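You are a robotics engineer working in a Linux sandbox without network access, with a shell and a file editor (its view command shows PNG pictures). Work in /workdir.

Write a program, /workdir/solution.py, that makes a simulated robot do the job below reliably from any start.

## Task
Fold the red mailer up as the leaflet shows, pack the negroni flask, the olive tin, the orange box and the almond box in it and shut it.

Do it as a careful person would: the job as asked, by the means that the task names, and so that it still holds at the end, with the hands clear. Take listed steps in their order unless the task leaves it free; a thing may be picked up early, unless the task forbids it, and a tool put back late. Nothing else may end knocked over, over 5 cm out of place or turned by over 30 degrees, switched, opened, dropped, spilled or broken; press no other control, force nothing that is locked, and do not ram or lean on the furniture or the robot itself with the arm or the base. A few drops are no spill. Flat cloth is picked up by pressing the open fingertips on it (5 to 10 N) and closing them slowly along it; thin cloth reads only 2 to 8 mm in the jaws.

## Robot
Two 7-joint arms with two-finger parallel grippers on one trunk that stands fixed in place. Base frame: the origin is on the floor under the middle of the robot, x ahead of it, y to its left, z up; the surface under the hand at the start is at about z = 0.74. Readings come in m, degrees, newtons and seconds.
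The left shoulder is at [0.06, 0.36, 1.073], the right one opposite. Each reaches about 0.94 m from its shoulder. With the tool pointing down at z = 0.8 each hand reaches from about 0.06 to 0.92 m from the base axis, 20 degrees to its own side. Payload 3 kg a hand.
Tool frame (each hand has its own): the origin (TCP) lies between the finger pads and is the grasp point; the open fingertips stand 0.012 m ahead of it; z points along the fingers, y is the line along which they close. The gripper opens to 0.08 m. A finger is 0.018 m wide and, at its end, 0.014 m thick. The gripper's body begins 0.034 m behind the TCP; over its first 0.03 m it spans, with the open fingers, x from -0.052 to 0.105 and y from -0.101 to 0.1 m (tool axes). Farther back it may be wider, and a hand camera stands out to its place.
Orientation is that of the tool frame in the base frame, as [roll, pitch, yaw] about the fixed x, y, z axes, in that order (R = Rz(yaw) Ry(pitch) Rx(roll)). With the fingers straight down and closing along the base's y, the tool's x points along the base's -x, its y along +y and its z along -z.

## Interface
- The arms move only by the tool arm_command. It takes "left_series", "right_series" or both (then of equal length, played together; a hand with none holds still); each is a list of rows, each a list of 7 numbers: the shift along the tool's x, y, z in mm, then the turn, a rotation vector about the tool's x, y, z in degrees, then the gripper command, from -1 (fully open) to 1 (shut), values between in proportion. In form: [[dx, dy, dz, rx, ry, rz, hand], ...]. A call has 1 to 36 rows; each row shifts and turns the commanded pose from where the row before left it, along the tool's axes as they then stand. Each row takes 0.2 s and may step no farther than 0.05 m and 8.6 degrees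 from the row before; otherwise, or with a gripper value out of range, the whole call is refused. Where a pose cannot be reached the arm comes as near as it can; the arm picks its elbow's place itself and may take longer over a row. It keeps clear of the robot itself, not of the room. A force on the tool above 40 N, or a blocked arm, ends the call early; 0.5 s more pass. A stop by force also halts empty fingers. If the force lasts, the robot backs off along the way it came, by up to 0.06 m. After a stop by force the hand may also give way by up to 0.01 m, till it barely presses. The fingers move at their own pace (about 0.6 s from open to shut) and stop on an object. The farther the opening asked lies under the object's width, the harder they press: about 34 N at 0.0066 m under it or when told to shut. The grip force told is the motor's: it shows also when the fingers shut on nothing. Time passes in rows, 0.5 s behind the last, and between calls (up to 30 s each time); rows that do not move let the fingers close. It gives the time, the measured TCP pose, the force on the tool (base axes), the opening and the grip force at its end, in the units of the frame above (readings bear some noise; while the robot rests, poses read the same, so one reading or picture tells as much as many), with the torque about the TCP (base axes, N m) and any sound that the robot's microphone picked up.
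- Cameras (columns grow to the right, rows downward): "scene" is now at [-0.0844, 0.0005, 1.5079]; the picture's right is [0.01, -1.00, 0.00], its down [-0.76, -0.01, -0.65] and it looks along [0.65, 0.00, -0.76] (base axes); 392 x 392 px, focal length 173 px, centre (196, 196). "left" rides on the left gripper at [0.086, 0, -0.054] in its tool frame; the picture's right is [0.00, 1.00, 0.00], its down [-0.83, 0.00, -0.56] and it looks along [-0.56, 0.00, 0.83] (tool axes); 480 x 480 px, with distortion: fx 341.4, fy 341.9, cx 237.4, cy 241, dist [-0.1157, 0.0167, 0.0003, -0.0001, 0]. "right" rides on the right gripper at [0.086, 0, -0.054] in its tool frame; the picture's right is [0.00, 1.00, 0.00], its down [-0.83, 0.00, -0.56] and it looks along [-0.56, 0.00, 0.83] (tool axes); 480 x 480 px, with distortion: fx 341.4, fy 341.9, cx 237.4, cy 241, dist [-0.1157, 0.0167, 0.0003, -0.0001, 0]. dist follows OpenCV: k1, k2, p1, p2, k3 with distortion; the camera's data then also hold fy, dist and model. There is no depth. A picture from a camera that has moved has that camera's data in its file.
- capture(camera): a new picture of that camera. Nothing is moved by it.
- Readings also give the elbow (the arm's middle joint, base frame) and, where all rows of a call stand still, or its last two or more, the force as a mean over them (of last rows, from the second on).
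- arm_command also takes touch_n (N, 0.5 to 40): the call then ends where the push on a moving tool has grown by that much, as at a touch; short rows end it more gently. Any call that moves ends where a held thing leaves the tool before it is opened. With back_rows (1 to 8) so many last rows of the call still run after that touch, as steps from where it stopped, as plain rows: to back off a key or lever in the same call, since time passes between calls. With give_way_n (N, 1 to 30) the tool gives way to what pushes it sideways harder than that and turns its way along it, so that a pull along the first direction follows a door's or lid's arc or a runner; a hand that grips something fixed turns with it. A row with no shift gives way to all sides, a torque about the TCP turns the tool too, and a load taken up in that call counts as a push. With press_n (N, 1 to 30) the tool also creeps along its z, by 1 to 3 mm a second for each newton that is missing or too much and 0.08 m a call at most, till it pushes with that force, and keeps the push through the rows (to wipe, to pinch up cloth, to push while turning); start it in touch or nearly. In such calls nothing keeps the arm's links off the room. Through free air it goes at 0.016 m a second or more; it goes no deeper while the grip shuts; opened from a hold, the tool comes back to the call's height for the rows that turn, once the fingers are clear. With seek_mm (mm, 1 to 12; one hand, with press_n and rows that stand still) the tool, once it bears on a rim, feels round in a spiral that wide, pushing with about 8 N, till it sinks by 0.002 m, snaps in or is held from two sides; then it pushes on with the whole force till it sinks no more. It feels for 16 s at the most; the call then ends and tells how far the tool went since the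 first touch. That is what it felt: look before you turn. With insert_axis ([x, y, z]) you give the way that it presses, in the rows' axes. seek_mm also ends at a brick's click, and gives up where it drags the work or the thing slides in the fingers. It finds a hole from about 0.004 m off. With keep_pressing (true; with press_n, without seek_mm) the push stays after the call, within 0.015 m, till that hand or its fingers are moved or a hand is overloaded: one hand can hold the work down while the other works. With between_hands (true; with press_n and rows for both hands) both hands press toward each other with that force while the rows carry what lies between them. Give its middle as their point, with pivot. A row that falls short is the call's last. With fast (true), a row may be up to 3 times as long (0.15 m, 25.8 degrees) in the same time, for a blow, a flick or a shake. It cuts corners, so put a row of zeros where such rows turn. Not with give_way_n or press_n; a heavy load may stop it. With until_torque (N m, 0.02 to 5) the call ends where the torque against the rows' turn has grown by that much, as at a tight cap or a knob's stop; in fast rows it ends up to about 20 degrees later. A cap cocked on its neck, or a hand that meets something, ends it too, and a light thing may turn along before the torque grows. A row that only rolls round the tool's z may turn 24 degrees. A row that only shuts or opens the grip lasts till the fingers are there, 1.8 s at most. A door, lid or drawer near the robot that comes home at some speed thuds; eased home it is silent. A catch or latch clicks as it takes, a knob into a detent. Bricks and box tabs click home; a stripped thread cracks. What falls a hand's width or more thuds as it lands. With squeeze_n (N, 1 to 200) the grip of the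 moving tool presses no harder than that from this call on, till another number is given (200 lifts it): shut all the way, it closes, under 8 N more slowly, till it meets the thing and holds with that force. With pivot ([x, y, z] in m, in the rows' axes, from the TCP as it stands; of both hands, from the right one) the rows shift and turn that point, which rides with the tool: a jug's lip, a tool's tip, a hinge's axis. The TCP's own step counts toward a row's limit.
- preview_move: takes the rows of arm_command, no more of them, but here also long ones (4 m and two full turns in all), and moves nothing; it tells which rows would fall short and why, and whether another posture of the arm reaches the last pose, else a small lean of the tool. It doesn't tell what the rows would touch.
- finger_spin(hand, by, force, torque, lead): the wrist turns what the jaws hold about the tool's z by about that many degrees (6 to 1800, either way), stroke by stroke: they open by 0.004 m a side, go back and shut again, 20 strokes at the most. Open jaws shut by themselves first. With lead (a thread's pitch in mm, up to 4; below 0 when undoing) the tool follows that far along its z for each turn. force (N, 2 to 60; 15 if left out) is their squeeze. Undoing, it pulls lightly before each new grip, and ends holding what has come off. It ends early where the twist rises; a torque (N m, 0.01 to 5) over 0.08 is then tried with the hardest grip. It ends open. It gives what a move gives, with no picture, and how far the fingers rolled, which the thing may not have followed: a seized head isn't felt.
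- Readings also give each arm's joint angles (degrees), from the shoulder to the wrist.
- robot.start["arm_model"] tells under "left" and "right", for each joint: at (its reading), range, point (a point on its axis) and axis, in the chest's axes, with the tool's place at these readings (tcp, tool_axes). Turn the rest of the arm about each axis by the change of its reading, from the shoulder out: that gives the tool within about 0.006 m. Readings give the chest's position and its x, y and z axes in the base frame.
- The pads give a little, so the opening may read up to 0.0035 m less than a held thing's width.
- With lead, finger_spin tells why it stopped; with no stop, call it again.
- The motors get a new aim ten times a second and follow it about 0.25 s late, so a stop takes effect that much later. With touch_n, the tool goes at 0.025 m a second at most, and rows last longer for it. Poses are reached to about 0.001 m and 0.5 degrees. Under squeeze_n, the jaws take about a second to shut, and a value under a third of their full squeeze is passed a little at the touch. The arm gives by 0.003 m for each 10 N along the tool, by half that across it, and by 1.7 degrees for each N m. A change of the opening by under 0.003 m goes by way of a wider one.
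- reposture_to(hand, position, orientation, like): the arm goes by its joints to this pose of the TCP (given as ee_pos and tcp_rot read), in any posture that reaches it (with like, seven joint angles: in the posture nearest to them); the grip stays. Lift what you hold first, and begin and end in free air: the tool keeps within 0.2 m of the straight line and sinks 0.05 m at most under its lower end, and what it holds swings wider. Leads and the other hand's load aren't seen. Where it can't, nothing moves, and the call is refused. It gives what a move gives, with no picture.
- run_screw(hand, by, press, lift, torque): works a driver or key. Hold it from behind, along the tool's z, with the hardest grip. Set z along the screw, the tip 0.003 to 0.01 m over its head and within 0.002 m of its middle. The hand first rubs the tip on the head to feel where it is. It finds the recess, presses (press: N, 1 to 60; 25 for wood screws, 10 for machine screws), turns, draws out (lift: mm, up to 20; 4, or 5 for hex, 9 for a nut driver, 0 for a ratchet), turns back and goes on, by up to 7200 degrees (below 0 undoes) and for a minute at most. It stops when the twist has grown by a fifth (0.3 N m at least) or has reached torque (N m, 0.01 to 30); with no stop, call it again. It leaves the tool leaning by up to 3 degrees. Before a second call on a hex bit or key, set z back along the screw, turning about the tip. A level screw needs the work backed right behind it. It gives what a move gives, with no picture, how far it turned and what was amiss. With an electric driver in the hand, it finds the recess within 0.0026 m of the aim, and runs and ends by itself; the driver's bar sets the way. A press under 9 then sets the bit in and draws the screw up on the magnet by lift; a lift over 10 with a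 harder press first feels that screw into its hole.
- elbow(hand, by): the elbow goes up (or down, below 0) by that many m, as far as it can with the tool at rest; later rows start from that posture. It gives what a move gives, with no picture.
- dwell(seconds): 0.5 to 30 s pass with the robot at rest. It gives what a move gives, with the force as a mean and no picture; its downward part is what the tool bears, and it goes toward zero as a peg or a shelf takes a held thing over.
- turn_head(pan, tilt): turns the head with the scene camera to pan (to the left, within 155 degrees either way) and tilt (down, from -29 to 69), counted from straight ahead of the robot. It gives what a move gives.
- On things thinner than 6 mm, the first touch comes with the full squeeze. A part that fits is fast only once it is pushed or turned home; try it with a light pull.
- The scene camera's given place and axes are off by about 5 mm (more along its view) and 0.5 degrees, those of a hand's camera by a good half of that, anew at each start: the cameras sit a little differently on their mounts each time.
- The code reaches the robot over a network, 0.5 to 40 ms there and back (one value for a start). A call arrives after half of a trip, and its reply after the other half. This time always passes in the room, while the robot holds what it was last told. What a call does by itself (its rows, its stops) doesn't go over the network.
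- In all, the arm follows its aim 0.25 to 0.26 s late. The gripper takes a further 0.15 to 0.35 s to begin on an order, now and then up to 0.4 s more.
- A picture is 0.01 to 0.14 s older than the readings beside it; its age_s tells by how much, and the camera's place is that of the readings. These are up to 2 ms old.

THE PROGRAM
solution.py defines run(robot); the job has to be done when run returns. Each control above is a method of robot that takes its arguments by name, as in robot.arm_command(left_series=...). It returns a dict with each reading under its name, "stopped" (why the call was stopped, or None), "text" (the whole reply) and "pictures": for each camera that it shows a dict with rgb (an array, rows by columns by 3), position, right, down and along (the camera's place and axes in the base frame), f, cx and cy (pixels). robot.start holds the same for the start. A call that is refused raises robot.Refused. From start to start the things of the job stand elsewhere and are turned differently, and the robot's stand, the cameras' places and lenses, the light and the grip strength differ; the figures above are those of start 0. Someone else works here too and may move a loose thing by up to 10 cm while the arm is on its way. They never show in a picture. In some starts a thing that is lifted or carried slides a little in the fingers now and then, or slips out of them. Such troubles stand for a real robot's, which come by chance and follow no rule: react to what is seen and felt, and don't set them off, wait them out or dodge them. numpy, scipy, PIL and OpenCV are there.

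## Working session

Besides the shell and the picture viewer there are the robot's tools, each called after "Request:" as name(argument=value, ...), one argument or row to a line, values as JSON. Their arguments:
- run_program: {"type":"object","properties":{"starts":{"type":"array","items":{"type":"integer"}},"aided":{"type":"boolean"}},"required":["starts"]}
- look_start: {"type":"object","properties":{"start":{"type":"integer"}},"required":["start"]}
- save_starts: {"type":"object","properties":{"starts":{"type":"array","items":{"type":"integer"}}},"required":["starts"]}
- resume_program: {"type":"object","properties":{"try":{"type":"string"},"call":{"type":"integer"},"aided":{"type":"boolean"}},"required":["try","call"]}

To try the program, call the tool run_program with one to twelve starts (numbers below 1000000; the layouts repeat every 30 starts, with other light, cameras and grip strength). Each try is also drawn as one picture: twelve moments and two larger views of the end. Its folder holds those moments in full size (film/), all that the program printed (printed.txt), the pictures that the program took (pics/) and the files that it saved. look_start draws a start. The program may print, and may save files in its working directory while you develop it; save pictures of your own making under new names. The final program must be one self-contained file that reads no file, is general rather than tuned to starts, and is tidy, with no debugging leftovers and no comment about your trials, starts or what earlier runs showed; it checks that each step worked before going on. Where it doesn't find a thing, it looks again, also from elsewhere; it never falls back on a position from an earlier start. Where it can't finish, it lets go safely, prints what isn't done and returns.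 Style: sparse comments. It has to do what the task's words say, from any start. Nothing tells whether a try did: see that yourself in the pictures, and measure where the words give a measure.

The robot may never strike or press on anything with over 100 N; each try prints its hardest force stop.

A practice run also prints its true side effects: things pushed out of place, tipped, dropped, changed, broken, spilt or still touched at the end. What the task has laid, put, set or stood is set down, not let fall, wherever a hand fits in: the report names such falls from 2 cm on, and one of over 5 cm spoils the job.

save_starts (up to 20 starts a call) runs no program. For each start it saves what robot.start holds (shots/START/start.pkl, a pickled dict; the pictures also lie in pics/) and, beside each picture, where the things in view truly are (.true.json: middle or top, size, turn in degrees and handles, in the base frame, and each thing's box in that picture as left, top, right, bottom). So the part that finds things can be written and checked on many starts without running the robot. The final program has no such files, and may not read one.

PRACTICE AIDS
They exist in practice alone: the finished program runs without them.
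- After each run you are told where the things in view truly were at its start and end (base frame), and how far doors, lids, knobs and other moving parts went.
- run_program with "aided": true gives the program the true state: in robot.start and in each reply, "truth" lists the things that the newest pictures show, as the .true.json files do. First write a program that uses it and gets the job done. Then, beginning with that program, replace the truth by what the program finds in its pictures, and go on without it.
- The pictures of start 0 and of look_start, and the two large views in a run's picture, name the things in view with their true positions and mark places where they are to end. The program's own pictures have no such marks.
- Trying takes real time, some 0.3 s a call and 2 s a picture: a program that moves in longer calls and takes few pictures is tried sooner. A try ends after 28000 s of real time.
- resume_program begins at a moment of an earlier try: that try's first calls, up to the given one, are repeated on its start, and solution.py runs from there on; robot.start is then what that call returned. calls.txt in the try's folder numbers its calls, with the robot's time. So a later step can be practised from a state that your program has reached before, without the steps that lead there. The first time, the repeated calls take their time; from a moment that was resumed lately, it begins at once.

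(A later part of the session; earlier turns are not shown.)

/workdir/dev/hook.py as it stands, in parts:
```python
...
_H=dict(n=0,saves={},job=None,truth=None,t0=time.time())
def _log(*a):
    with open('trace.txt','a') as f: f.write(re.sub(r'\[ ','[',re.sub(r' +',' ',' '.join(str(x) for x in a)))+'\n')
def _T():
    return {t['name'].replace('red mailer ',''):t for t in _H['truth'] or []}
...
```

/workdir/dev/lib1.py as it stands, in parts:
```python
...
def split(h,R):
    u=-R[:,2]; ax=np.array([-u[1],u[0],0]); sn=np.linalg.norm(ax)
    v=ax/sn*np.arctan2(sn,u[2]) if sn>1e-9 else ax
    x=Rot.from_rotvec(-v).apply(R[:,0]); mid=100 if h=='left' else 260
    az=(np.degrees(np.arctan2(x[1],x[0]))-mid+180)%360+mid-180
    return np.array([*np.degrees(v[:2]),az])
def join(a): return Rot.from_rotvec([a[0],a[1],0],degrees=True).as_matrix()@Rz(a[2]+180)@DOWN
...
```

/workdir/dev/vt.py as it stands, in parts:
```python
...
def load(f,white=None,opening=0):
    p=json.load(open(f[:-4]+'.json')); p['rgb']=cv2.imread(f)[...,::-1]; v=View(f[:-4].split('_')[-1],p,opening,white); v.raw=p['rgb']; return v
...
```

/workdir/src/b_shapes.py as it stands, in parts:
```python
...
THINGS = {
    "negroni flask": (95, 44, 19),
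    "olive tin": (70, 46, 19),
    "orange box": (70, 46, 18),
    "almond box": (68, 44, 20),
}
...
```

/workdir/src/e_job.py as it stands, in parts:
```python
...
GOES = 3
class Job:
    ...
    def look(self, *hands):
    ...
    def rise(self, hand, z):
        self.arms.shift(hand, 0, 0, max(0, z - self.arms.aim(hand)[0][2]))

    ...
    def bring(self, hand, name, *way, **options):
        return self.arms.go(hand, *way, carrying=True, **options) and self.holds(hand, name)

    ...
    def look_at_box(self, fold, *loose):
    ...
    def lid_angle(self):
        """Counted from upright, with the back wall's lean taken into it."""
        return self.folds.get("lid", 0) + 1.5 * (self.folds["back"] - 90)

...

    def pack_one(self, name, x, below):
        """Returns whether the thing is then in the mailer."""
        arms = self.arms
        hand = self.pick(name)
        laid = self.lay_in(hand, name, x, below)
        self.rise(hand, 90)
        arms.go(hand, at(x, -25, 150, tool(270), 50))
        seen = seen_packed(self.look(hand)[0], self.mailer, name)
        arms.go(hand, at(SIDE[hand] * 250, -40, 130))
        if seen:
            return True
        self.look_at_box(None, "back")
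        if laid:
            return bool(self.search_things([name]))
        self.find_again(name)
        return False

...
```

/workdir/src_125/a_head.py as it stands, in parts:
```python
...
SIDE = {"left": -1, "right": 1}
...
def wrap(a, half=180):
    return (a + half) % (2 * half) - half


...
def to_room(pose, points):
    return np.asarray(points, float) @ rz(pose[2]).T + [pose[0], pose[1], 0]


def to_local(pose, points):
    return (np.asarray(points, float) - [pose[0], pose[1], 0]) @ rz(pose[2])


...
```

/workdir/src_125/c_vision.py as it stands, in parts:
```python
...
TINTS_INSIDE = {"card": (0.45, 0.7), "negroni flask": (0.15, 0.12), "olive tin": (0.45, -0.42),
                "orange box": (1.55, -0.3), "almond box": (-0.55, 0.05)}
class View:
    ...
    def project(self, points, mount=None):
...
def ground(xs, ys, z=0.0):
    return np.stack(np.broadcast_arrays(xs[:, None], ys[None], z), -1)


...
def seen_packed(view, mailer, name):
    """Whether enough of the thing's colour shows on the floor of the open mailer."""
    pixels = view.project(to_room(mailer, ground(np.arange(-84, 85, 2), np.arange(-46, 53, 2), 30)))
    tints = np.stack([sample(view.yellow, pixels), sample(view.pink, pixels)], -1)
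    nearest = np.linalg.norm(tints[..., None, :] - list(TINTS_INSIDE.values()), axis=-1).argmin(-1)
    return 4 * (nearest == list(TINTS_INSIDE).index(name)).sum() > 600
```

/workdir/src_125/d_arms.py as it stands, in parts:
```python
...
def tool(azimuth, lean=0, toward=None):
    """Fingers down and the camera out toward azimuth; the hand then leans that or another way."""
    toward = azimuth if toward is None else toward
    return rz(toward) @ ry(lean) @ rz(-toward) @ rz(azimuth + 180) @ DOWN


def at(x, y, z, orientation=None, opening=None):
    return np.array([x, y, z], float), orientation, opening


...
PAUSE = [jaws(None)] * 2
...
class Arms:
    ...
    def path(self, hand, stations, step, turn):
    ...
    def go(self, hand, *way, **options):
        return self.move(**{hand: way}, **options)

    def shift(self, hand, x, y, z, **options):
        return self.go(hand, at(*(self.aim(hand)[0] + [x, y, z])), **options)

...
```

```bash
cd /workdir && python3 - <<'E'
import glob,re
for d in sorted(glob.glob('runs/128_*')):
    t=open(d+'/trace.txt').read()
    print(d,[l for l in t.split('\n') if l.startswith('span')], 'LETGO' if 'LET GO' in t else '')
    for blk in t.split('== CROWD')[1:]:
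        head=blk.split('\n')[0]
        if '== PICK' not in blk: print('  ',head,'no pick'); continue
        ls=blk.split('== PICK')[1].split('\n')
        seq=[]
        for l in ls:
            m=re.match(r'\d+ (\w+)',l)
            k=m[1] if m else ('NONE' if 'FIND' in l and 'None' in l and 'true' in l else None)
            if k and (not seq or seq[-1][0]!=k): seq.append([k,1])
            elif k: seq[-1][1]+=1
            if k=='set_down': break
        print('  ',head,'|',' '.join(f'{k}{n}' for k,n in seq))
E
grep -A42 "== PICK" runs/128_start21/trace.txt | head -48 | cut -c1-170
```

```text
runs/128_start12 ['span [np.float64(-593.0), np.float64(671.0)] edge [379. 0. 0.]'] 
    orange box almond box 15 1 stale | rise1 pick4 rise1 NONE2 rise1 drag8 rise1 pick5 bring2 set_down1
    almond box orange box 15 -1 known | rise1 drag7 rise1 pick1 rise1 pick5 bring2 set_down1
    negroni flask olive tin -20 -1 stale | rise1 pick4 rise1 NONE2 rise1 drag8 rise1 pick5 bring2 set_down1
    olive tin negroni flask -20 1 stale | rise1 pick4 rise1 NONE2 rise1 drag8 rise1 pick5 bring2 set_down1
runs/128_start18 ['span [np.float64(-656.0), np.float64(587.0)] edge [331. 0. 0.]'] 
    orange box almond box -20 1 known | rise1 drag8 rise1 pick5 bring2 set_down1
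    almond box orange box -20 1 known | rise1 drag7 rise1 pick5 bring2 set_down1
    negroni flask olive tin 0 -1 stale | rise1 pick4 rise1 NONE2 rise1 drag7 rise1 pick5 bring2 set_down1
    olive tin negroni flask -20 1 known | rise1 drag7 rise1 pick5 bring2 set_down1
runs/128_start21 ['span [np.float64(-674.0), np.float64(542.0)] edge [432. 0. -0.]'] 
    orange box almond box 0 1 known | rise1 drag8 rise1 pick5 bring2 set_down1
    almond box orange box 90 1 known | rise1 drag7 rise1 pick5 bring2 set_down1
    negroni flask olive tin 90 -1 stale | rise1 pick4 rise1 NONE2 rise1 drag7 rise1 pick5 bring2 set_down1
    olive tin negroni flask 0 -1 known | rise1 drag8 rise1 pick5 bring2 set_down1
runs/128_start4 ['span [np.float64(-599.0), np.float64(686.0)] edge [428. 0. 0.]'] 
    orange box almond box -20 1 stale | rise1 pick4 rise1 NONE2 rise1 drag8 rise1 pick5 bring2 set_down1
    almond box orange box 0 -1 known | rise1 drag7 rise1 pick5 bring2 set_down1
    negroni flask olive tin 0 -1 stale | rise1 pick4 rise1 NONE2 rise1 drag8 rise1 pick5 bring2 set_down1
    olive tin negroni flask 0 1 known | rise1 drag7 rise1 pick5 bring2 set_down1
== PICK
83 rise:903<pick:957 R[548 -501 105]F[0 0 0]w0 box[565 -113 0]-109t0 
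84 drag:910 R[537 -454 109]F[0 0 0]w0 box[565 -113 0]-109t0 
85 drag:911 R[538 -454 30]F[0 0 0]w0 box[565 -113 0]-109t0 ora[-1 6 21]t0 
86 drag:912 R[538 -454 18]F[0 -1 0]w0 box[565 -113 0]-109t0 ora[0 7 9]t0 
87 drag:913 R[538 -454 18]F[-3 0 7]w0 box[565 -113 0]-109t0 ora[0 7 9]t0 
88 drag:913 R[538 -454 18]F[-3 0 10]w0 box[565 -113 0]-109t0 ora[0 7 9]t0 
89 drag:913 R[538 -454 18]F[-5 1 13]w0 box[565 -113 0]-109t0 ora[0 7 9]t0 
90 drag:914 R[547 -410 18]F[-1 -2 12]w0 box[565 -113 0]-109t0 ora[-1 6 9]t0 
91 drag:915 R[545 -409 103]F[1 0 0]w0 box[565 -113 0]-109t0 
92 rise:903<pick:957 R[546 -409 103]F[0 -1 0]w0 box[565 -113 0]-109t0 
93 pick:961 R[545 -409 116]F[0 -1 0]w72 box[565 -113 0]-109t0 
 FIND 94 orange box [546. -404. 1.] true [547. -404. 9.] 0.0 t0
95 pick:971 R[545 -404 36]F[-1 0 0]w72 box[565 -113 0]-109t0 
96 pick:972 R[547 -404 9]F[1 0 0]w72 box[565 -113 0]-109t0 
97 pick:973 R[547 -404 9]F[0 0 -1]w44 box[565 -113 0]-109t0 ora[0 0 0]t0 
98 pick:974 R[547 -404 9]F[0 1 1]w44 box[565 -113 0]-109t0 ora[0 0 0]t0 
99 bring:983<pick:975 R[546 -404 35]F[1 0 0]w44 box[565 -113 0]-109t0 ora[0 0 -1]t0 
100 bring:983<put_aside:1013 R[656 -454 36]F[0 0 0]w44 box[565 -113 0]-109t0 ora[0 0 6]t0 
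101 set_down:992<put_aside:1014 R[656 -455 15]F[0 -1 1]w44 box[565 -113 0]-109t0 ora[0 0 6]t0 
102 set_down:993<put_aside:1014 R[656 -455 15]F[0 0 1]w70 box[565 -113 0]-109t0 
103 rise:903<put_aside:1019 R[655 -455 116]F[0 0 0]w70 box[565 -113 0]-109t0 
 FIND 104 orange box [655. -455. 0.] true [656. -455. 9.] 0.0 t0
105 look_over_table:835 L[521 301 367]F[0 -1 0]w0 R[522 -299 365]F[0 -1 0]w0 box[565 -113 0]-109t0 
 FIND 107 almond box [551. -503. 179.] true [551. -503. 10.] 0.0 t0
== CROWD almond box orange box 90 1 known
108 rise:903<pick:957 R[522 -299 365]F[0 0 0]w0 box[565 -113 0]-109t0 
109 pick:961 R[656 -455 116]F[0 0 0]w72 box[565 -113 0]-109t0 
 FIND 110 orange box [655. -455. 0.] true [656. -455. 9.] 0.0 t0
111 pick:971 R[655 -455 36]F[-1 0 0]w72 box[565 -113 0]-109t0 
112 pick:972 R[656 -455 9]F[0 0 0]w72 box[565 -113 0]-109t0 
113 pick:973 R[656 -455 8]F[0 0 0]w44 box[565 -113 0]-109t0 ora[0 0 -1]t0 
114 pick:974 R[656 -455 8]F[1 0 0]w44 box[565 -113 0]-109t0 ora[0 0 -1]t0 
115 bring:983<pick:975 R[656 -455 36]F[1 0 0]w44 box[565 -113 0]-109t0 ora[1 0 -1]t0 
116 bring:983<carry_out:778 R[538 -563 36]F[-1 -1 0]w44 box[565 -113 0]-109t0 ora[0 0 0]t0 
117 set_down:992<carry_out:778 R[539 -565 8]F[1 0 1]w44 box[565 -113 0]-109t0 ora[0 0 -1]t0 
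118 set_down:993<carry_out:778 R[539 -564 8]F[0 -1 0]w50 box[565 -113 0]-109t0 ora[1 1 -1]t0 
119 rise:903<carry_out:778 R[538 -564 100]F[0 1 0]w50 box[565 -113 0]-109t0 
== PICK
120 rise:903<pick:957 R[539 -564 101]F[0 0 0]w50 box[565 -113 0]-109t0 
121 drag:910 R[550 -503 109]F[0 1 0]w0 box[565 -113 0]-109t0 
122 drag:911 R[552 -502 32]F[0 0 0]w0 box[565 -113 0]-109t0 alm[1 0 22]t0 
123 drag:912 R[552 -503 20]F[0 1 0]w0 box[565 -113 0]-109t0 alm[1 0 10]t0 
124 drag:913 R[552 -503 20]F[-2 0 7]w0 box[565 -113 0]-109t0 alm[1 0 10]t0 
125 drag:913 R[552 -503 20]F[-3 0 10]w0 box[565 -113 0]-109t0 alm[1 0 10]t0 
126 drag:914 R[560 -460 20]F[-1 -4 12]w0 box[565 -113 0]-109t0 alm[1 0 10]t0 
127 drag:915 R[560 -458 106]F[0 0 0]w0 box[565 -113 0]-109t0 
128 rise:903<pick:957 R[560 -458 106]F[0 0 0]w0 box[565 -113 0]-109t0 
```

```bash
cd /workdir && dev/b final && diff dev/final_125.py solution.py; python3 - <<'E'
import glob,json,re
for d in ('runs/126_start273','runs/127_start282','runs/127_start283'):
    out=[]
    for f in sorted(glob.glob(d+'/pics/*.json')):
        if 'true' in f: continue
        j=json.load(open(f)); p=j.get('position')
        if p: out.append(f"{f.split('/')[-1][:5]}({p[0]*100:.0f},{p[1]*100:.0f},{p[2]*100-74:.0f})")
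    print(d,' '.join(out)); print()
E
```

```text
159a160,166
> def gap(spot, solids):
>     """How far the spot lies outside the solids, seen from above."""
>     hulls = [cv2.convexHull(np.float32(solid[:, :2])) for solid in solids]
>     point = float(spot[0]), float(spot[1])
>     return min((-cv2.pointPolygonTest(hull, point, True) for hull in hulls), default=np.inf)
> 
> 
898,899c905,906
<     def drag(self, hand, name, azimuth, distance, lean):
<         """Presses on the thing and draws it toward azimuth."""
---
>     def drag(self, hand, name, azimuth, distance, lean=0):
>         """Presses on the thing and draws it toward azimuth; a leaning hand comes in from there."""
901,903c908,911
<         place = np.array([*self.things[name][:2], THINGS[name][2] + 9 * sind(lean)]) + 6 * way
<         arms.go(hand, at(*(place + 100 * way + 90 * UP), tool(azimuth + 180, lean, azimuth), 0))
<         arms.go(hand, at(*(place + 60 * way + 15 * UP)), at(*(place + 12 * UP)), step=25)
---
>         out, orientation = (way, tool(azimuth + 180, lean, azimuth)) if lean else (0, tool(180))
>         place = np.array([*self.things[name][:2], THINGS[name][2] + 9 * sind(lean)]) + 6 * out
>         arms.go(hand, at(*(place + 100 * out + 90 * UP), orientation, 0))
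>         arms.go(hand, at(*(place + 60 * out + 15 * UP)), at(*(place + 12 * UP)), step=25)
909a918,934
>     def others(self, name):
>         return [to_room(pose, thing_corners(other)) for other, pose in self.things.items() if other != name]
> 
>     def finger_room(self, name, pose):
>         return min(gap(to_room(pose, (0, y, 0)), self.others(name)) for y in (-43, 43))
> 
>     def way_out(self, name, distance):
>         """The azimuth that leads clear of the other things, the mailer and the table's edges."""
>         def room(azimuth):
>             pose = self.things[name] + distance * heading(azimuth)
>             depth, across, _ = to_local(self.edge, pose * [1, 1, 0])
>             apart = gap(pose, self.others(name) + mailer_solids(self.mailer, self.folds))
>             inside = min(depth, across - self.span[0], self.span[1] - across)
>             return min(self.finger_room(name, pose), apart - 40, inside - 15)
> 
>         return max(range(0, 360, 20), key=room)
> 
911c936
<         """Drags a thing that lies out of reach or close to the mailer's walls. Tells if it did."""
---
>         """Drags a thing that lies out of reach, or close to the mailer or another thing. Tells if it did."""
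918a944,945
>         elif self.finger_room(name, self.things[name]) < 13:
>             self.drag(hand, name, self.way_out(name, 45), 45)
950a978,979
>             self.rise(hand, 170)
>             self.note_things(self.look(hand), list(self.things))
973,975c1002
<         taken = [to_room(pose, thing_corners(other)) for other, pose in self.things.items()
<                  if other != name] + mailer_solids(self.mailer, self.folds)
<         hulls = [cv2.convexHull(np.float32(solid[:, :2])) for solid in taken]
---
>         taken = self.others(name) + mailer_solids(self.mailer, self.folds)
978c1005
<             if all(cv2.pointPolygonTest(hull, (x + dx, y), True) < -62 for hull in hulls for dx in (-15, 15)):
---
>             if all(gap((x + dx, y), taken) > 62 for dx in (-15, 15)):
runs/126_start273 000_l(53,21,39) 000_r(52,-27,33) 000_s(-8,-1,78) 002_l(46,30,46) 003_r(46,-30,46) 005_l(62,31,39) 006_r(62,-31,39) 009_l(63,28,33) 010_r(63,-28,33) 013_l(61,44,18) 026_l(45,46,18) 030_r(59,-34,18) 042_r(45,-45,18) 045_r(45,-41,18) 058_r(57,-45,18) 061_l(44,13,18) 074_l(58,46,17) 076_l(43,15,28) 077_r(44,-22,28) 080_l(70,15,28) 081_r(70,-23,28) 083_l(57,21,28) 084_r(57,-29,28) 093_l(53,22,28) 094_r(53,-28,28) 103_l(53,23,28) 104_r(53,-28,28) 113_l(53,23,28) 114_r(53,-28,28) 122_l(53,23,28) 123_r(53,-28,28) 132_l(53,23,28) 133_r(53,-28,28) 141_l(43,17,28) 142_r(43,-33,28) 163_l(54,3,22) 164_r(49,-31,26) 206_l(62,25,22) 207_r(47,-12,37) 219_r(46,-23,28) 233_r(60,-26,20) 235_r(47,-23,28) 264_l(47,21,27) 265_r(47,-23,28) 274_l(47,21,27) 287_l(60,24,20) 289_l(47,21,28) 320_l(47,21,27) 321_r(47,-23,27) 326_l(45,46,18) 340_l(49,2,22) 344_r(45,-45,18) 358_r(49,-4,22) 362_l(58,45,18) 368_l(58,45,18) 371_l(57,39,17) 382_l(49,2,22) 385_l(47,21,27) 386_r(48,-23,27) 388_l(46,30,46) 389_r(46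,-30,46) 392_l(51,24,17) 402_l(49,3,22) 405_l(47,21,28) 406_r(47,-23,28) 408_l(46,30,46) 409_r(46,-30,46) 421_l(51,27,18) 435_l(49,3,22) 439_r(57,-45,18) 452_r(49,-4,22) 455_l(47,21,28) 456_r(48,-23,28) 466_l(47,21,28) 467_r(47,-23,27) 483_l(47,22,27) 484_r(46,-22,27) 500_l(48,22,27) 501_r(46,-22,28) 530_l(47,22,27) 531_r(58,-36,23)

runs/127_start282 000_l(42,21,29) 000_r(48,-20,33) 000_s(-8,0,77) 002_l(47,30,46) 003_r(46,-30,46) 005_l(62,31,39) 006_r(62,-31,39) 009_l(63,27,33) 010_r(63,-28,33) 014_l(52,37,17) 025_l(45,46,17) 028_l(48,38,18) 040_l(45,46,17) 044_l(68,22,18) 055_l(68,23,18) 067_l(58,46,18) 071_r(41,-35,17) 083_r(45,-45,18) 087_r(58,-32,18) 099_r(57,-46,17) 102_l(43,22,28) 103_r(42,-15,28) 105_l(69,22,28) 106_r(69,-15,28) 109_l(56,29,28) 110_r(56,-21,28) 118_l(53,23,28) 119_r(53,-28,28) 128_l(53,23,28) 129_r(53,-28,28) 138_l(43,17,28) 139_r(43,-33,28) 159_l(54,4,22) 160_r(49,-31,26) 202_l(62,25,22) 203_r(47,-12,37) 215_r(46,-23,28) 229_r(59,-26,20) 231_r(46,-23,28) 261_l(47,21,28) 262_r(46,-23,27) 270_l(47,21,28) 283_l(60,23,20) 285_l(47,21,27) 314_l(47,21,27) 315_r(47,-23,28) 320_l(45,46,17) 334_l(49,2,22) 338_r(57,-46,18) 348_r(50,-5,22) 351_l(47,21,28) 352_r(47,-23,27) 354_l(46,30,46) 355_r(47,-30,46) 358_r(57,-46,18) 367_r(49,-4,22) 370_l(47,21,27) 371_r(47,-23,28) 374_l(46,30,46) 375_r(46,-30,46) 378_r(56,-42,18) 391_r(49,-4,22) 395_l(58,46,17) 405_l(49,2,21) 408_l(47,21,27) 409_r(47,-23,28) 411_l(46,30,46) 412_r(47,-30,46) 415_l(57,41,17) 426_l(49,2,22) 429_l(47,21,28) 430_r(47,-23,27) 432_l(46,30,46) 433_r(46,-30,46) 445_l(51,26,18) 459_l(49,2,22) 463_r(45,-46,18) 477_r(49,-5,22) 480_l(47,21,28) 481_r(47,-23,27) 491_l(47,21,28) 492_r(48,-23,28) 507_l(47,21,28) 508_r(47,-23,28) 524_l(47,21,28) 525_r(46,-23,28) 553_l(47,21,27) 554_r(59,-36,23)

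runs/127_start283 000_l(42,25,36) 000_r(48,-23,35) 000_s(-9,-1,76) 002_l(46,30,46) 003_r(47,-30,46) 005_l(62,31,39) 006_r(62,-31,39) 009_l(63,28,33) 010_r(63,-28,33) 013_r(43,-47,18) 026_r(45,-46,18) 029_r(54,-39,17) 041_r(57,-45,17) 045_l(64,43,18) 057_l(45,45,18) 061_l(64,23,17) 073_l(57,45,17) 076_l(46,20,28) 077_r(46,-18,28) 080_l(72,19,28) 081_r(72,-18,28) 083_l(59,26,28) 084_r(59,-24,28) 093_l(53,22,28) 094_r(53,-27,28) 103_l(53,23,28) 104_r(53,-27,28) 113_l(43,17,28) 114_r(43,-33,28) 134_l(54,4,22) 135_r(50,-31,26) 177_l(62,25,21) 178_r(47,-12,37) 190_r(46,-23,28) 204_r(60,-26,20) 206_r(47,-23,28) 236_l(47,21,28) 237_r(47,-23,27) 245_l(47,21,28) 258_l(60,24,20) 261_l(47,21,28) 289_l(47,21,27) 290_r(47,-23,28) 296_l(57,46,17) 309_l(49,2,22) 314_r(57,-46,17) 320_r(57,-45,18) 323_r(58,-40,18) 337_r(49,-4,22) 341_l(45,46,18) 355_l(49,2,22) 359_r(45,-45,18) 372_r(49,-4,22) 376_l(47,21,28) 377_r(47,-23,27) 387_l(47,21,28) 388_r(47,-23,27) 404_l(47,22,27) 405_r(45,-22,27) 421_l(47,22,27) 422_r(45,-22,28) 451_l(47,22,28) 452_r(58,-36,23)
```

Request:
run_program(
  starts=[291],
)

```text
start 291: the program ran to its end; ended at 683 s after 404 calls; force stops 0; side effects: none; picture: runs/129_start291/film.png
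truly, at the start (base frame, m): red mailer middle [0.565, -0.113, 0.741], turned -109.0 degrees; negroni flask middle [0.532, 0.224, 0.749], turned 40.0 degrees; red mailer inside top [0.568, -0.115, 0.743], turned -109.0 degrees; olive tin middle [0.709, 0.163, 0.749], turned -68.0 degrees; orange box middle [0.777, -0.347, 0.749], turned 61.0 degrees; almond box middle [0.589, -0.538, 0.75], turned 15.0 degrees; red mailer left front ear middle [0.521, 0.029, 0.741], turned to -0.0 degrees (shut 90.0, open 0.0); red mailer left inner wall middle [0.627, 0.069, 0.741], turned to 0.0 degrees (shut 90.0, open 0.0); red mailer left wall top middle [0.617, 0.039, 0.741], turned to 0.0 degrees (shut 90.0, open 0.0); red mailer left outer wall middle [0.606, 0.008, 0.741], turned to -0.0 degrees (shut 90.0, open 0.0); red mailer right inner wall middle [0.502, -0.296, 0.741], turned to 0.0 degrees (shut 90.0, open 0.0); red mailer front wall middle [0.481, -0.085, 0.741], turned to 0.0 degrees (shut 90.0, open 0.0); red mailer right wall top middle [0.512, -0.266, 0.741], turned to 0.0 degrees (shut 90.0, open 0.0); red mailer left back ear middle [0.686, -0.027, 0.741], turned to 0.0 degrees (shut 90.0, open 0.0); red mailer right outer wall middle [0.523, -0.235, 0.741], turned to -0.0 degrees (shut 90.0, open 0.0); red mailer right back ear middle [0.608, -0.256, 0.741], turned to 0.0 degrees (shut 90.0, open 0.0)
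truly, at the end (base frame, m): red mailer middle [0.592, -0.006, 0.741], turned -92.0 degrees; red mailer left wall top middle [0.597, 0.089, 0.801], turned to 82.1 degrees (shut 90.0, open 0.0); red mailer left lid wing middle [0.596, 0.079, 0.776], turned to 93.4 degrees (shut 90.0, open 0.0); red mailer left outer wall middle [0.597, 0.092, 0.771], turned to 89.6 degrees (shut 90.0, open 0.0); red mailer left inner wall middle [0.596, 0.085, 0.772], turned to 97.1 degrees (shut 90.0, open 0.0); red mailer right wall top middle [0.588, -0.101, 0.801], turned to 81.3 degrees (shut 90.0, open 0.0); red mailer right outer wall middle [0.588, -0.105, 0.771], turned to 89.6 degrees (shut 90.0, open 0.0); red mailer lid middle [0.593, -0.006, 0.798], turned to 91.0 degrees (shut 90.0, open 0.0); red mailer right inner wall middle [0.589, -0.098, 0.773], turned to 97.9 degrees (shut 90.0, open 0.0); red mailer front wall middle [0.533, -0.004, 0.771], turned to 89.0 degrees (shut 90.0, open 0.0); red mailer tuck flap middle [0.536, -0.004, 0.77], turned to 88.6 degrees (shut 90.0, open 0.0); red mailer back wall middle [0.651, -0.009, 0.771], turned to 91.3 degrees (shut 90.0, open 0.0); leaflet middle [0.986, -0.214, 0.873], turned -94.0 degrees
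truly, parts that move: red mailer left front ear turns from 90 (shut) to 0 (open) degrees: -0 at the start, -57.1 to 146.5 on the way, 89.5 at the end; red mailer left inner wall turns from 90 (shut) to 0 (open) degrees: 0 at the start, 0 to 109.6 on the way, 97.1 at the end; red mailer left wall top turns from 90 (shut) to 0 (open) degrees: 0 at the start, -0.1 to 98.2 on the way, 82.1 at the end; red mailer left outer wall turns from 90 (shut) to 0 (open) degrees: -0 at the start, -2.3 to 90.4 on the way, 89.6 at the end; red mailer right inner wall turns from 90 (shut) to 0 (open) degrees: 0 at the start, 0 to 109.9 on the way, 97.9 at the end; red mailer front wall turns from 90 (shut) to 0 (open) degrees: 0 at the start, 0 to 154.6 on the way, 89 at the end; red mailer right wall top turns from 90 (shut) to 0 (open) degrees: 0 at the start, 0 to 98.1 on the way, 81.3 at the end; red mailer left back ear turns from 90 (shut) to 0 (open) degrees: 0 at the start, -31.8 to 149.2 on the way, 89.5 at the end
The mailer is folded, packed and shut.
```

```bash
cd /workdir && cp solution.py dev/final_129.py && rm -rf src_129 && cp -r src src_129 && python3 - <<'E'
import cv2,glob,numpy as np,json
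d='runs/129_start291'
out=[];pk=[]
for f in sorted(glob.glob(d+'/pics/*.json')):
    if 'true' in f: continue
    j=json.load(open(f)); p=j.get('position')
    if p and int(f.split('/')[-1][:3])>270:
        out.append(f"{f.split('/')[-1][:5]}({p[0]*100:.0f},{p[1]*100:.0f},{p[2]*100-74:.0f})")
        if p[1]<-0.33 and p[2]<0.94: pk.append(f[:-5]+'.png')
print(' '.join(out))
sel=[f'runs/126_start273/pics/{k}_left.png' for k in (362,368,371,382,392,402,408,421,435)]+[f'runs/127_start282/pics/{k}_right.png' for k in (338,348,358,378,391)]+[f'runs/127_start282/pics/{k}_left.png' for k in (395,415,432,445,459)]+pk[:5]
ims=[]
for f in sel:
    im=cv2.resize(cv2.imread(f),(260,260)); cv2.putText(im,f.split('/')[1][-3:]+' '+f.split('/')[-1][:5],(5,20),0,0.6,(0,255,255),2); ims.append(im)
while len(ims)%6: ims.append(np.zeros_like(ims[0]))
cv2.imwrite('dev/v.png',np.vstack([np.hstack(ims[i:i+6]) for i in range(0,len(ims),6)]))
E
sed -n '325,375p' runs/126_start273/calls.txt | tr '\n' ';'
```

```text
282_l(47,21,27) 283_r(47,-23,28) 289_l(45,45,17) 298_l(49,2,22) 301_l(47,21,27) 302_r(47,-23,28) 305_l(46,30,46) 306_r(46,-30,46) 309_l(46,42,18) 322_l(49,3,22) 327_r(45,-45,18) 340_r(49,-4,22) 345_l(58,46,17) 358_l(49,3,22) 362_r(50,-56,17) 376_r(49,-4,22) 379_l(47,21,27) 380_r(47,-23,28) 390_l(47,21,28) 391_r(47,-23,27) 407_l(47,22,28) 408_r(45,-22,28) 424_l(47,22,28) 425_r(45,-22,28) 453_l(47,22,27) 454_r(58,-35,23)
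325 533.0 s arm_command;326 533.0 s capture;327 534.0 s arm_command;328 535.7 s arm_command;329 537.6 s arm_command;330 538.5 s arm_command;331 539.6 s arm_command;332 541.4 s arm_command;333 542.8 s arm_command;334 543.5 s arm_command;335 544.9 s arm_command;336 544.9 s capture;337 546.6 s arm_command;338 549.0 s arm_command;339 549.0 s capture;340 549.0 s capture;341 552.0 s arm_command;342 552.0 s capture;343 552.0 s capture;344 552.9 s arm_command;345 554.7 s arm_command;346 554.8 s capture;347 555.8 s arm_command;348 557.5 s arm_command;349 559.3 s arm_command;350 560.2 s arm_command;351 561.2 s arm_command;352 561.9 s arm_command;353 563.9 s arm_command;354 564.6 s arm_command;355 565.7 s arm_command;356 565.7 s capture;357 567.5 s arm_command;358 570.0 s arm_command;359 570.0 s capture;360 570.1 s capture;361 573.0 s arm_command;362 573.1 s capture;363 573.1 s capture;364 573.9 s arm_command;365 577.2 s arm_command;366 579.1 s arm_command;367 581.0 s arm_command;368 581.9 s arm_command;369 582.9 s arm_command;370 585.0 s arm_command;371 586.1 s arm_command;372 586.9 s arm_command;373 590.4 s arm_command;374 590.4 s capture;375 591.4 s arm_command;
```

View /workdir/dev/v.png

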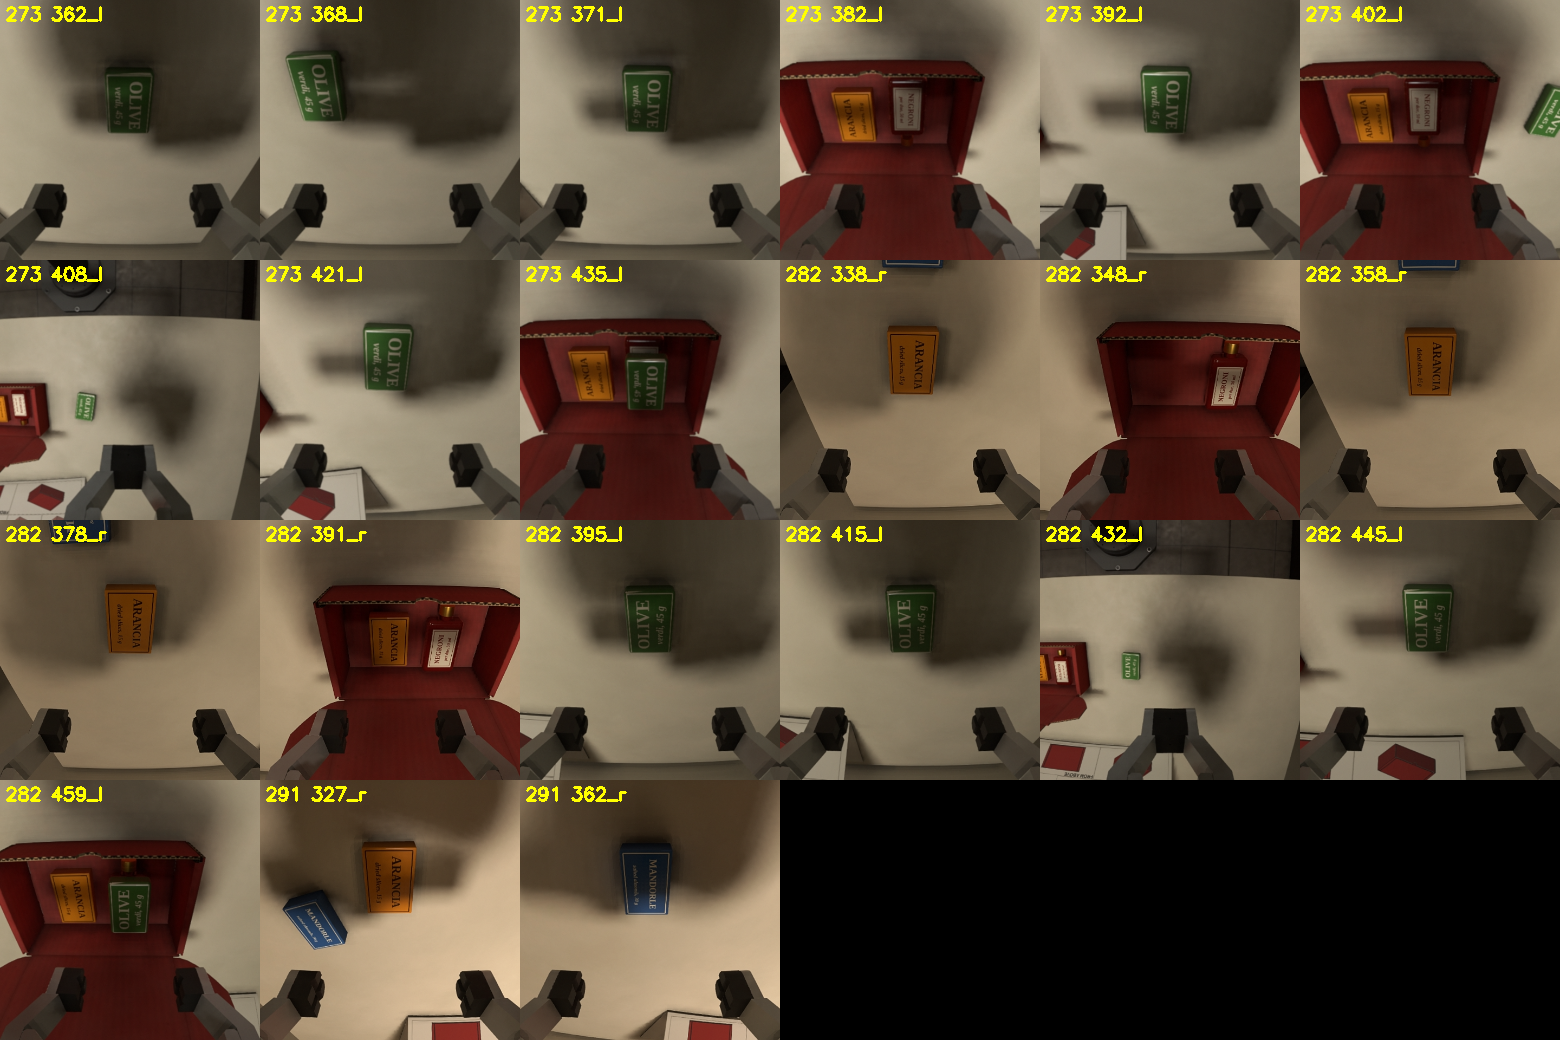

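```bash
cd /workdir && python3 - <<'E'
import glob,json,re,os,collections
cnt=collections.Counter()
for d in sorted(glob.glob('runs/*_start*')):
    if not os.path.exists(d+'/calls.txt') or os.path.exists(d+'/trace.txt') or int(d[5:8])<100: continue
    calls=[l.split() for l in open(d+'/calls.txt') if re.match(r'\d+ ',l)]
    caps=[i for i,c in enumerate(calls) if c[3]=='capture']
    pics=[f for f in sorted(glob.glob(d+'/pics/*.json')) if 'true' not in f and not os.path.basename(f).startswith('000')]
    if len(pics)!=len(caps): print(d,'mismatch',len(pics),len(caps)); continue
    P=[json.load(open(f))['position'] for f in pics]; out=[]
    for k in range(1,len(P)):
        if abs(P[k][1])<0.09 and 0.945<P[k][2]<0.97 and P[k-1][2]<0.93 and abs(P[k-1][1])>0.15:
            n=caps[k]-caps[k-1]; cnt[n]+=1
            if n!=13: out.append((n,os.path.basename(pics[k])[:5]))
    cnt['runs']+=1
    if out: print(d,out)
print(cnt)
E
for f in runs/1[12]*/state.pkl; do python3 -c "
import pickle,sys
s=pickle.load(open('$f','rb'))
if 6 in s: print('$f',s[6]['n'],sorted(s))"; done | tail -8; cat dev/inj.py | head -40
```

```text
runs/104_start210 mismatch 0 64
runs/104_start211 mismatch 0 64
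runs/104_start212 mismatch 0 68
runs/104_start213 mismatch 0 70
runs/104_start214 mismatch 0 58
runs/104_start215 mismatch 0 56
runs/104_start216 mismatch 0 60
runs/104_start217 mismatch 0 66
runs/104_start218 mismatch 0 58
runs/104_start219 mismatch 0 58
runs/106_start222 [(9, '305_l'), (9, '343_r'), (9, '381_l'), (9, '401_l')]
runs/106_start225 [(10, '309_l'), (10, '379_r')]
runs/106_start227 [(9, '300_l')]
runs/111_start232 mismatch 0 22
runs/112_start232 mismatch 1 23
runs/113_start232 mismatch 0 22
runs/115_start241 mismatch 0 28
runs/122_start252 [(10, '340_r')]
runs/122_start253 [(10, '346_l')]
runs/125_start262 [(9, '326_l')]
runs/125_start264 [(9, '339_l'), (9, '359_l')]
runs/125_start271 [(9, '310_l'), (10, '331_l')]
runs/126_start270 [(9, '322_r')]
runs/126_start273 [(10, '382_l'), (10, '402_l')]
runs/126_start274 [(9, '317_r')]
runs/127_start282 [(9, '348_r'), (9, '367_r'), (9, '405_l'), (10, '426_l')]
runs/129_start291 [(9, '298_l')]
Counter({13: 285, 'runs': 73, 9: 15, 10: 8})
import sys
# inj.py KEY...   inserts failures into the built solution.py
s=open('/workdir/solution.py').read()
I={
 'front':('        arms.go("left", *[push(a, np.interp(a, [-18, 40], [56, 50])) for a in arc(-18, 120, 7)])\n',
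   '        if _once("front"): arms.go("left", *[push(a, np.interp(a, [-18, 40], [56, 50])) for a in arc(-18, 65, 7)]); raise Failed("INJ front")\n'),
 'pinch':('        arms.go("right", at(-60, 240, 160, tool(90), 0))\n','        if _once("pinch"): raise Failed("INJ pinch")\n'),
 'tilt':('            arms.go("right", under)\n','            if _once("tilt"): raise Failed("INJ tilt")\n'),
 'back':('        arms.go("right", push_tuck(69), push_wall(69), step=15)\n','        if _once("back"): raise Failed("INJ back")\n'),
 'seat':('        seated = self.squeeze_side(hand)\n','        if hand=="right" and _once("seat"): raise Failed("INJ seat")\n'),
 'seatL':('        seated = self.squeeze_side(hand)\n','        if hand=="left" and _once("seatL"): raise Failed("INJ seatL")\n'),
 'raise':('        arms.go(other, front_at(90, -4), turn=2)\n','        if hand=="right" and _once("raise"): raise Failed("INJ raise")\n'),
 'roll':('        arms.go(hand, at(90 * m, -5, 61), *PAUSE, astride_side(m, 65, 64, 0, 54), *PAUSE, step=5)\n','        if hand=="left" and _once("roll"): raise Failed("INJ roll")\n'),
 'ears':('        arms.go(hand, from_side(m, 230, 0, 90, 61, 80))\n','        if hand=="left" and _once("ears"):\n            arms.go(hand, from_side(m, 230, 0, 90, 61, 0)); views=self.look(hand); arms.go(hand,self.viewpoint(hand)); self.locate(views+self.look(hand),hand+" ears","back"); raise Failed("INJ ears")\n'),
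 'tuck':('        arms.go("right", *map(bend, arc(-20, 112, 6.5)))\n','        if _once("tuck"): arms.go("right", *map(bend, arc(-20, 35, 6.5))); raise Failed("INJ tuck")\n'),
 'wing':('        arms.go(hand, reach(56, 56), step=5)\n','        if _once("wing"): raise Failed("INJ wing")\n'),
 'shut':('        for opening in (48, 44, 40):\n','        if _once("shut"): arms.go("left", astride_tuck(0,48),step=5); arms.go("left", *[astride_tuck(a,48) for a in arc(start, 60, 2.5)]); raise Failed("INJ shut")\n'),
 'catch':('            arms.go("left", astride_tuck(start, opening), *PAUSE, step=5)\n','            if _once("catch"): opening=55\n'),
 'shut2':('        arms.bear_down("left", 14, 16)\n','        if _once("shut2"): raise Failed("INJ shut2")\n'),
 'wall':('        beside = at(m * 250, 0, 36, tool(270, 4))\n','        if name=="orange box" and _once("wall"): arms.go(hand, at(m * 250, 0, 36, tool(270, 4)), at(m*150,2,82), at(m*108,2,82)); arms.go(hand,jaws(54),*PAUSE); arms.go(hand,jaws(0),*PAUSE)\n'),
 'in':('        beside = at(m * 250, 0, 36, tool(270, 4))\n','        if name=="olive tin" and _once("in"): arms.go(hand, at(m * 250, 0, 36, tool(270, 4)), at(m*150,2,82), at(m*60,2,82)); arms.go(hand,jaws(54),*PAUSE); arms.go(hand,jaws(0),*PAUSE)\n'),
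 'in1':('        beside = at(m * 250, 0, 36, tool(270, 4))\n','        if name=="negroni flask" and _once("in1"): arms.go(hand, at(m * 250, 0, 36, tool(270, 4)), at(m*150,2,82), at(5,2,82)); arms.go(hand,jaws(54),*PAUSE); arms.go(hand,jaws(0),*PAUSE)\n'),
}
for k in sys.argv[1:]:
    a,b=I[k]; assert s.count(a)==1,k; s=s.replace(a,b+a)
s+='\n_DONE=set()\ndef _once(k):\n    return k not in _DONE and not _DONE.add(k)\n'
open('/workdir/solution.py','w').write(s)
```

```bash
cd /workdir && python3 - <<'E'
import cv2,glob,numpy as np,os
cs=[('106_start225',309,'left'),('106_start225',379,'right'),('122_start252',340,'right'),('122_start253',346,'left'),('125_start271',331,'left'),('126_start273',382,'left')]
rows=[[],[]]
for d,n,h in cs:
    fs=sorted(glob.glob(f'runs/{d}/pics/*_{h}.png')); i=[int(os.path.basename(f)[:3]) for f in fs].index(n)
    for r,k in enumerate((i,i+2)):
        im=cv2.resize(cv2.imread(fs[k]),(260,260)); cv2.putText(im,d[-3:]+' '+os.path.basename(fs[k])[:5],(5,20),0,0.6,(0,255,255),2); rows[r].append(im)
cv2.imwrite('dev/v.png',np.vstack([np.hstack(r) for r in rows]))
E
grep -n "TINTS_INSIDE" -A3 src/c_vision.py | head -12; sed -n '/^class View/,/^def /p' src/c_vision.py | head -100
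```

```text
4:TINTS_INSIDE = {"card": (0.45, 0.7), "negroni flask": (0.15, 0.12), "olive tin": (0.45, -0.42),
5-                "orange box": (1.55, -0.3), "almond box": (-0.55, 0.05)}
6-
7-
--
302:    nearest = np.linalg.norm(tints[..., None, :] - list(TINTS_INSIDE.values()), axis=-1).argmin(-1)
303:    return 4 * (nearest == list(TINTS_INSIDE).index(name)).sum() > 600
304-
305-
class View:
    """A hand camera's picture, with its colours taken relative to the table's."""

    def __init__(self, hand, picture, opening, white=None):
        self.hand = hand
        self.position = np.array(picture["position"]) * 1000 - [0, 0, TABLE_Z]
        self.axes = np.array([picture[k] for k in ("right", "down", "along")])
        self.focal = np.array([picture["f"], picture.get("fy", picture["f"])])
        self.middle = np.array([picture["cx"], picture["cy"]])
        self.dist = np.array(picture.get("dist", np.zeros(5)), float)
        self.mount = np.zeros(6)
        rgb = cv2.GaussianBlur(np.asarray(picture["rgb"], np.float32), (0, 0), 0.9)
        self.white = table_colour(rgb) if white is None else white
        self.rgb = rgb / self.white
        self.light = np.log(self.rgb.mean(2) + 6)
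        r, g, b = np.log(self.rgb + 5).transpose(2, 0, 1)
        warm, cool = r - g, b - g
        red = np.clip(0.6 * warm + np.minimum(cool + 0.1, 0), 0, 0.45)
        # Closing bridges the card's tan cut edges.
        self.red = cv2.morphologyEx(red, cv2.MORPH_CLOSE, cv2.getStructuringElement(cv2.MORPH_ELLIPSE, (7, 7)))
        self.yellow, self.pink = 0.5 * warm - 0.85 * cool, 0.85 * warm + 0.5 * cool
        rows, columns = np.mgrid[:rgb.shape[0], :rgb.shape[1]]
        below = rows - self.middle[1] - 0.25 * self.focal[1]
        beside = np.abs(columns - self.middle[0]) - 58 - 1.7 * opening
        self.clear = np.float32((below < 0) | (beside > 0.68 * below))

    def camera(self, mount=None):
        mount = self.mount if mount is None else mount
        return self.position + mount[:3] @ self.axes, turning(mount[3:]) @ self.axes

    def project(self, points, mount=None):
        position, axes = self.camera(mount)
        p = (points - position) @ axes.T
        q = np.clip(p[..., :2] / np.maximum(p[..., 2:], 1), -1.6, 1.6)
        k1, k2, p1, p2, k3 = self.dist
        r2 = (q * q).sum(-1, keepdims=True)
        skew = r2 * [p2, p1] + 2 * q * (q @ [p2, p1])[..., None]
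        return (q * (1 + r2 * (k1 + r2 * (k2 + r2 * k3))) + skew) * self.focal + self.middle

    def on_plane(self, pixels, z):
        q = ((pixels - self.middle) / self.focal).reshape(-1, 1, 2)
        q = cv2.undistortPoints(q, np.eye(3), self.dist)[:, 0]
        position, axes = self.camera()
        rays = np.c_[q, np.ones(len(q))] @ axes
        return position + rays * (z - position[2]) / np.minimum(rays[:, 2:], -1e-3)

    def coloured(self, name):
        """About 1 at the rim of that thing. Shade tints the table yellow, glare the orange box pink."""
        yellow, pink = self.yellow, self.pink
        return {"negroni flask": np.maximum(pink / 0.25, yellow / 0.42),
                "olive tin": np.minimum(-pink / 0.17, 2 - np.abs(yellow - 0.1) / 0.5),
                "orange box": np.minimum(np.maximum(yellow / 0.42, pink / 0.13), 2 - pink / 0.6),
                "almond box": -yellow / 0.3}[name]

    def name_by_colour(self, points):
        yellow, pink = (sample(image, self.project(points)) for image in (self.yellow, self.pink))
        if np.percentile(pink, 95) > 0.19:
            return "negroni flask"
        if np.median(yellow) < -0.2:
            return "almond box"
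        return "orange box" if np.median(pink + 0.55 * yellow) > 0 else "olive tin"


def table_colour(rgb):
```

View /workdir/dev/v.png

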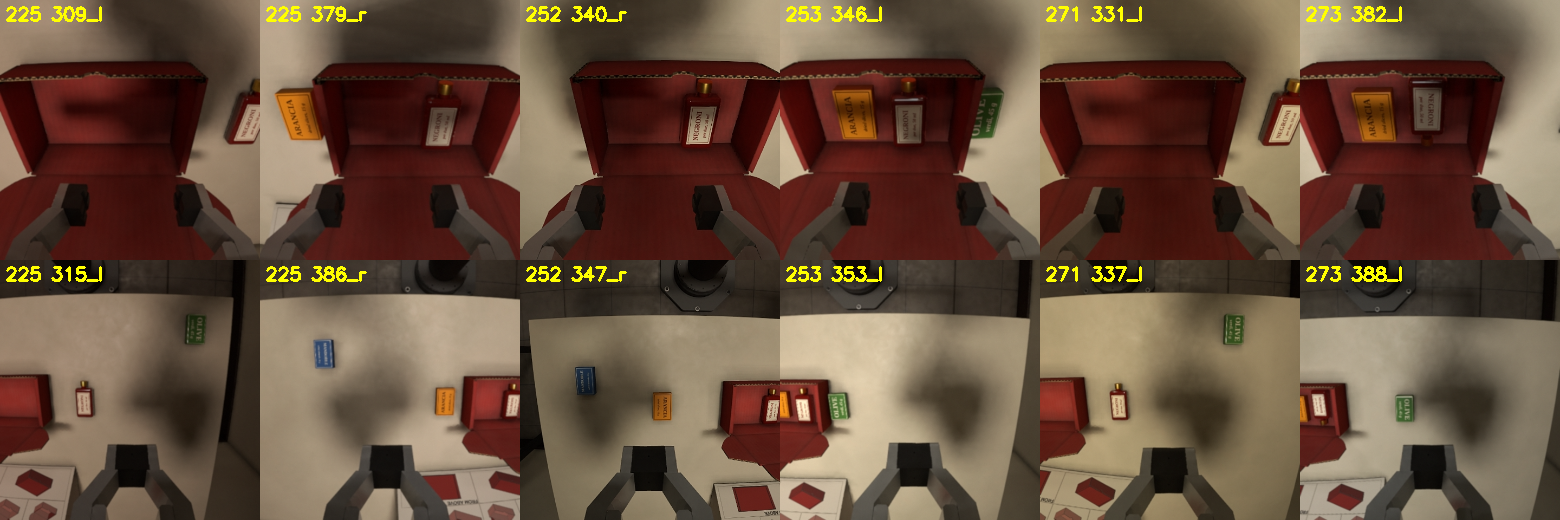

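```bash
cd /workdir && python3 - <<'E'
def rep(a,b):
    global s
    assert s.count(a)==1,(s.count(a),a)
    s=s.replace(a,b)
p='src/c_vision.py'; s=open(p).read()
rep('''    """Whether enough of the thing's colour shows on the floor of the open mailer."""
    pixels = view.project(to_room(mailer, ground(np.arange(-84, 85, 2), np.arange(-46, 53, 2), 30)))
''','''    """The middle of the thing's colour in the open mailer, or None where too little of it shows."""
    spots = ground(np.arange(-84, 85, 2), np.arange(-46, 53, 2), 30)
    pixels = view.project(to_room(mailer, spots))
''')
rep('''    return 4 * (nearest == list(TINTS_INSIDE).index(name)).sum() > 600
''','''    shown = spots[nearest == list(TINTS_INSIDE).index(name)]
    return np.median(shown, axis=0) if 4 * len(shown) > 600 else None
''')
open(p,'w').write(s)
p='src/e_job.py'; s=open(p).read()
rep('''    def pack_one(self, name, x, below):
''','''    def look_in(self, hand, name, x):
        self.rise(hand, 90)
        self.arms.go(hand, at(x, -25, 150, tool(270), 50))
        return seen_packed(self.look(hand)[0], self.mailer, name)

    def draw_from_wall(self, hand, start, end):
        """Presses on a thing that lies where the lid's wing has to go, and draws it along X."""
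        arms = self.arms
        arms.go(hand, at(start, 0, 85, tool(270, 4), 0), *PAUSE, at(start, 4, 68), step=20)
        arms.go(hand, at(start, 4, 17), step=4, touch_n=2)
        arms.shift(hand, end - start, 0, 0, step=2, press_n=5)

    def pack_one(self, name, x, below):
''')
rep('''        self.rise(hand, 90)
        arms.go(hand, at(x, -25, 150, tool(270), 50))
        seen = seen_packed(self.look(hand)[0], self.mailer, name)
        arms.go(hand, at(SIDE[hand] * 250, -40, 130))
        if seen:
            return True
        self.look_at_box(None, "back")
        if laid:
''','''        seen = self.look_in(hand, name, x)
        for _ in range(GOES):
            if laid or seen is None or abs(seen[0]) < 48:
                break
            self.draw_from_wall(hand, np.clip(seen[0], -68, 68), np.clip(seen[0], -36, 36))
            seen = self.look_in(hand, name, x)
        arms.go(hand, at(SIDE[hand] * 250, -40, 130))
        if not laid or seen is None:
            self.look_at_box(None, "back")
        if seen is not None:
            return True
        if laid:
''')
open(p,'w').write(s)
E
grep -n "def ground" -A5 src/*.py; grep -n "def look_at_box" -A8 src/e_job.py
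cat > dev/x_drop.py <<'E'

_PLAN={ # first blank x in mm -> drops
}
_li=Job.lay_in
def _lay(self,hand,name,x,below):
    if 'plan' not in _H:
        k=int(abs(self.robot.start['left_ee_pos'][0])*1e4+abs(self.robot.start['right_ee_pos'][1])*1e4); rng=np.random.default_rng(k)
        pair=[("negroni flask","almond box"),("orange box","olive tin")][rng.integers(2)]
        _H['plan']={pair[0]:rng.uniform(105,150),pair[1]:rng.uniform(105,160)}
    X0=_H['plan'].pop(name,None)
    if X0 is None: return _li(self,hand,name,x,below)
    arms,m=self.arms,SIDE[hand]; arms.frame=self.mailer; y=np.clip(-3*self.lid_angle(),-30,3)
    if not self.bring(hand,name,at(m*250,0,36,tool(270,4)),at(m*(X0+35),y,82),step=30):
        _H['plan'][name]=X0; return False
    _log('== DROP',name,round(X0))
    arms.go(hand,at(m*X0,y,82),at(x,y,82,None,54),step=35); arms.go(hand,*PAUSE)
    return False
Job.lay_in=_lay
_lk=Job.look_in
def _lookin(self,hand,name,x):
    r=_lk(self,hand,name,x); T=_T()
    _log('  IN',name,None if r is None else r[:2],'|',' '.join(f"{n[:3]}{np.round(to_local(self.mailer,np.array(T[n]['centre'])*1000-[0,0,740])).astype(int)}y{wrap(T[n]['yaw']-self.mailer[2]-90,90):.0f}t{T[n]['tilt']}" for n in THINGS if n in T))
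    return r
Job.look_in=_lookin
E
SCENE=0 EXP=dev/x_drop.py dev/b && echo ok
```

```text
src/c_vision.py:83:def ground(xs, ys, z=0.0):
src/c_vision.py-84-    return np.stack(np.broadcast_arrays(xs[:, None], ys[None], z), -1)
src/c_vision.py-85-
src/c_vision.py-86-
src/c_vision.py-87-def silhouette(view, solids):
src/c_vision.py-88-    """Points round the solids' outline as (corner, corner, share), with outward normals."""
742:    def look_at_box(self, fold, *loose):
743-        arms = self.arms
744-        arms.frame = self.mailer
745-        for hand in HANDS:
746-            if arms.aim(hand)[0][1] > 0:
747-                arms.go(hand, at(SIDE[hand] * 220, -20, 160))
748-        arms.move(**{hand: [self.viewpoint(hand)] for hand in HANDS})
749-        self.locate(self.look(), fold, *loose)
750-
ok
```

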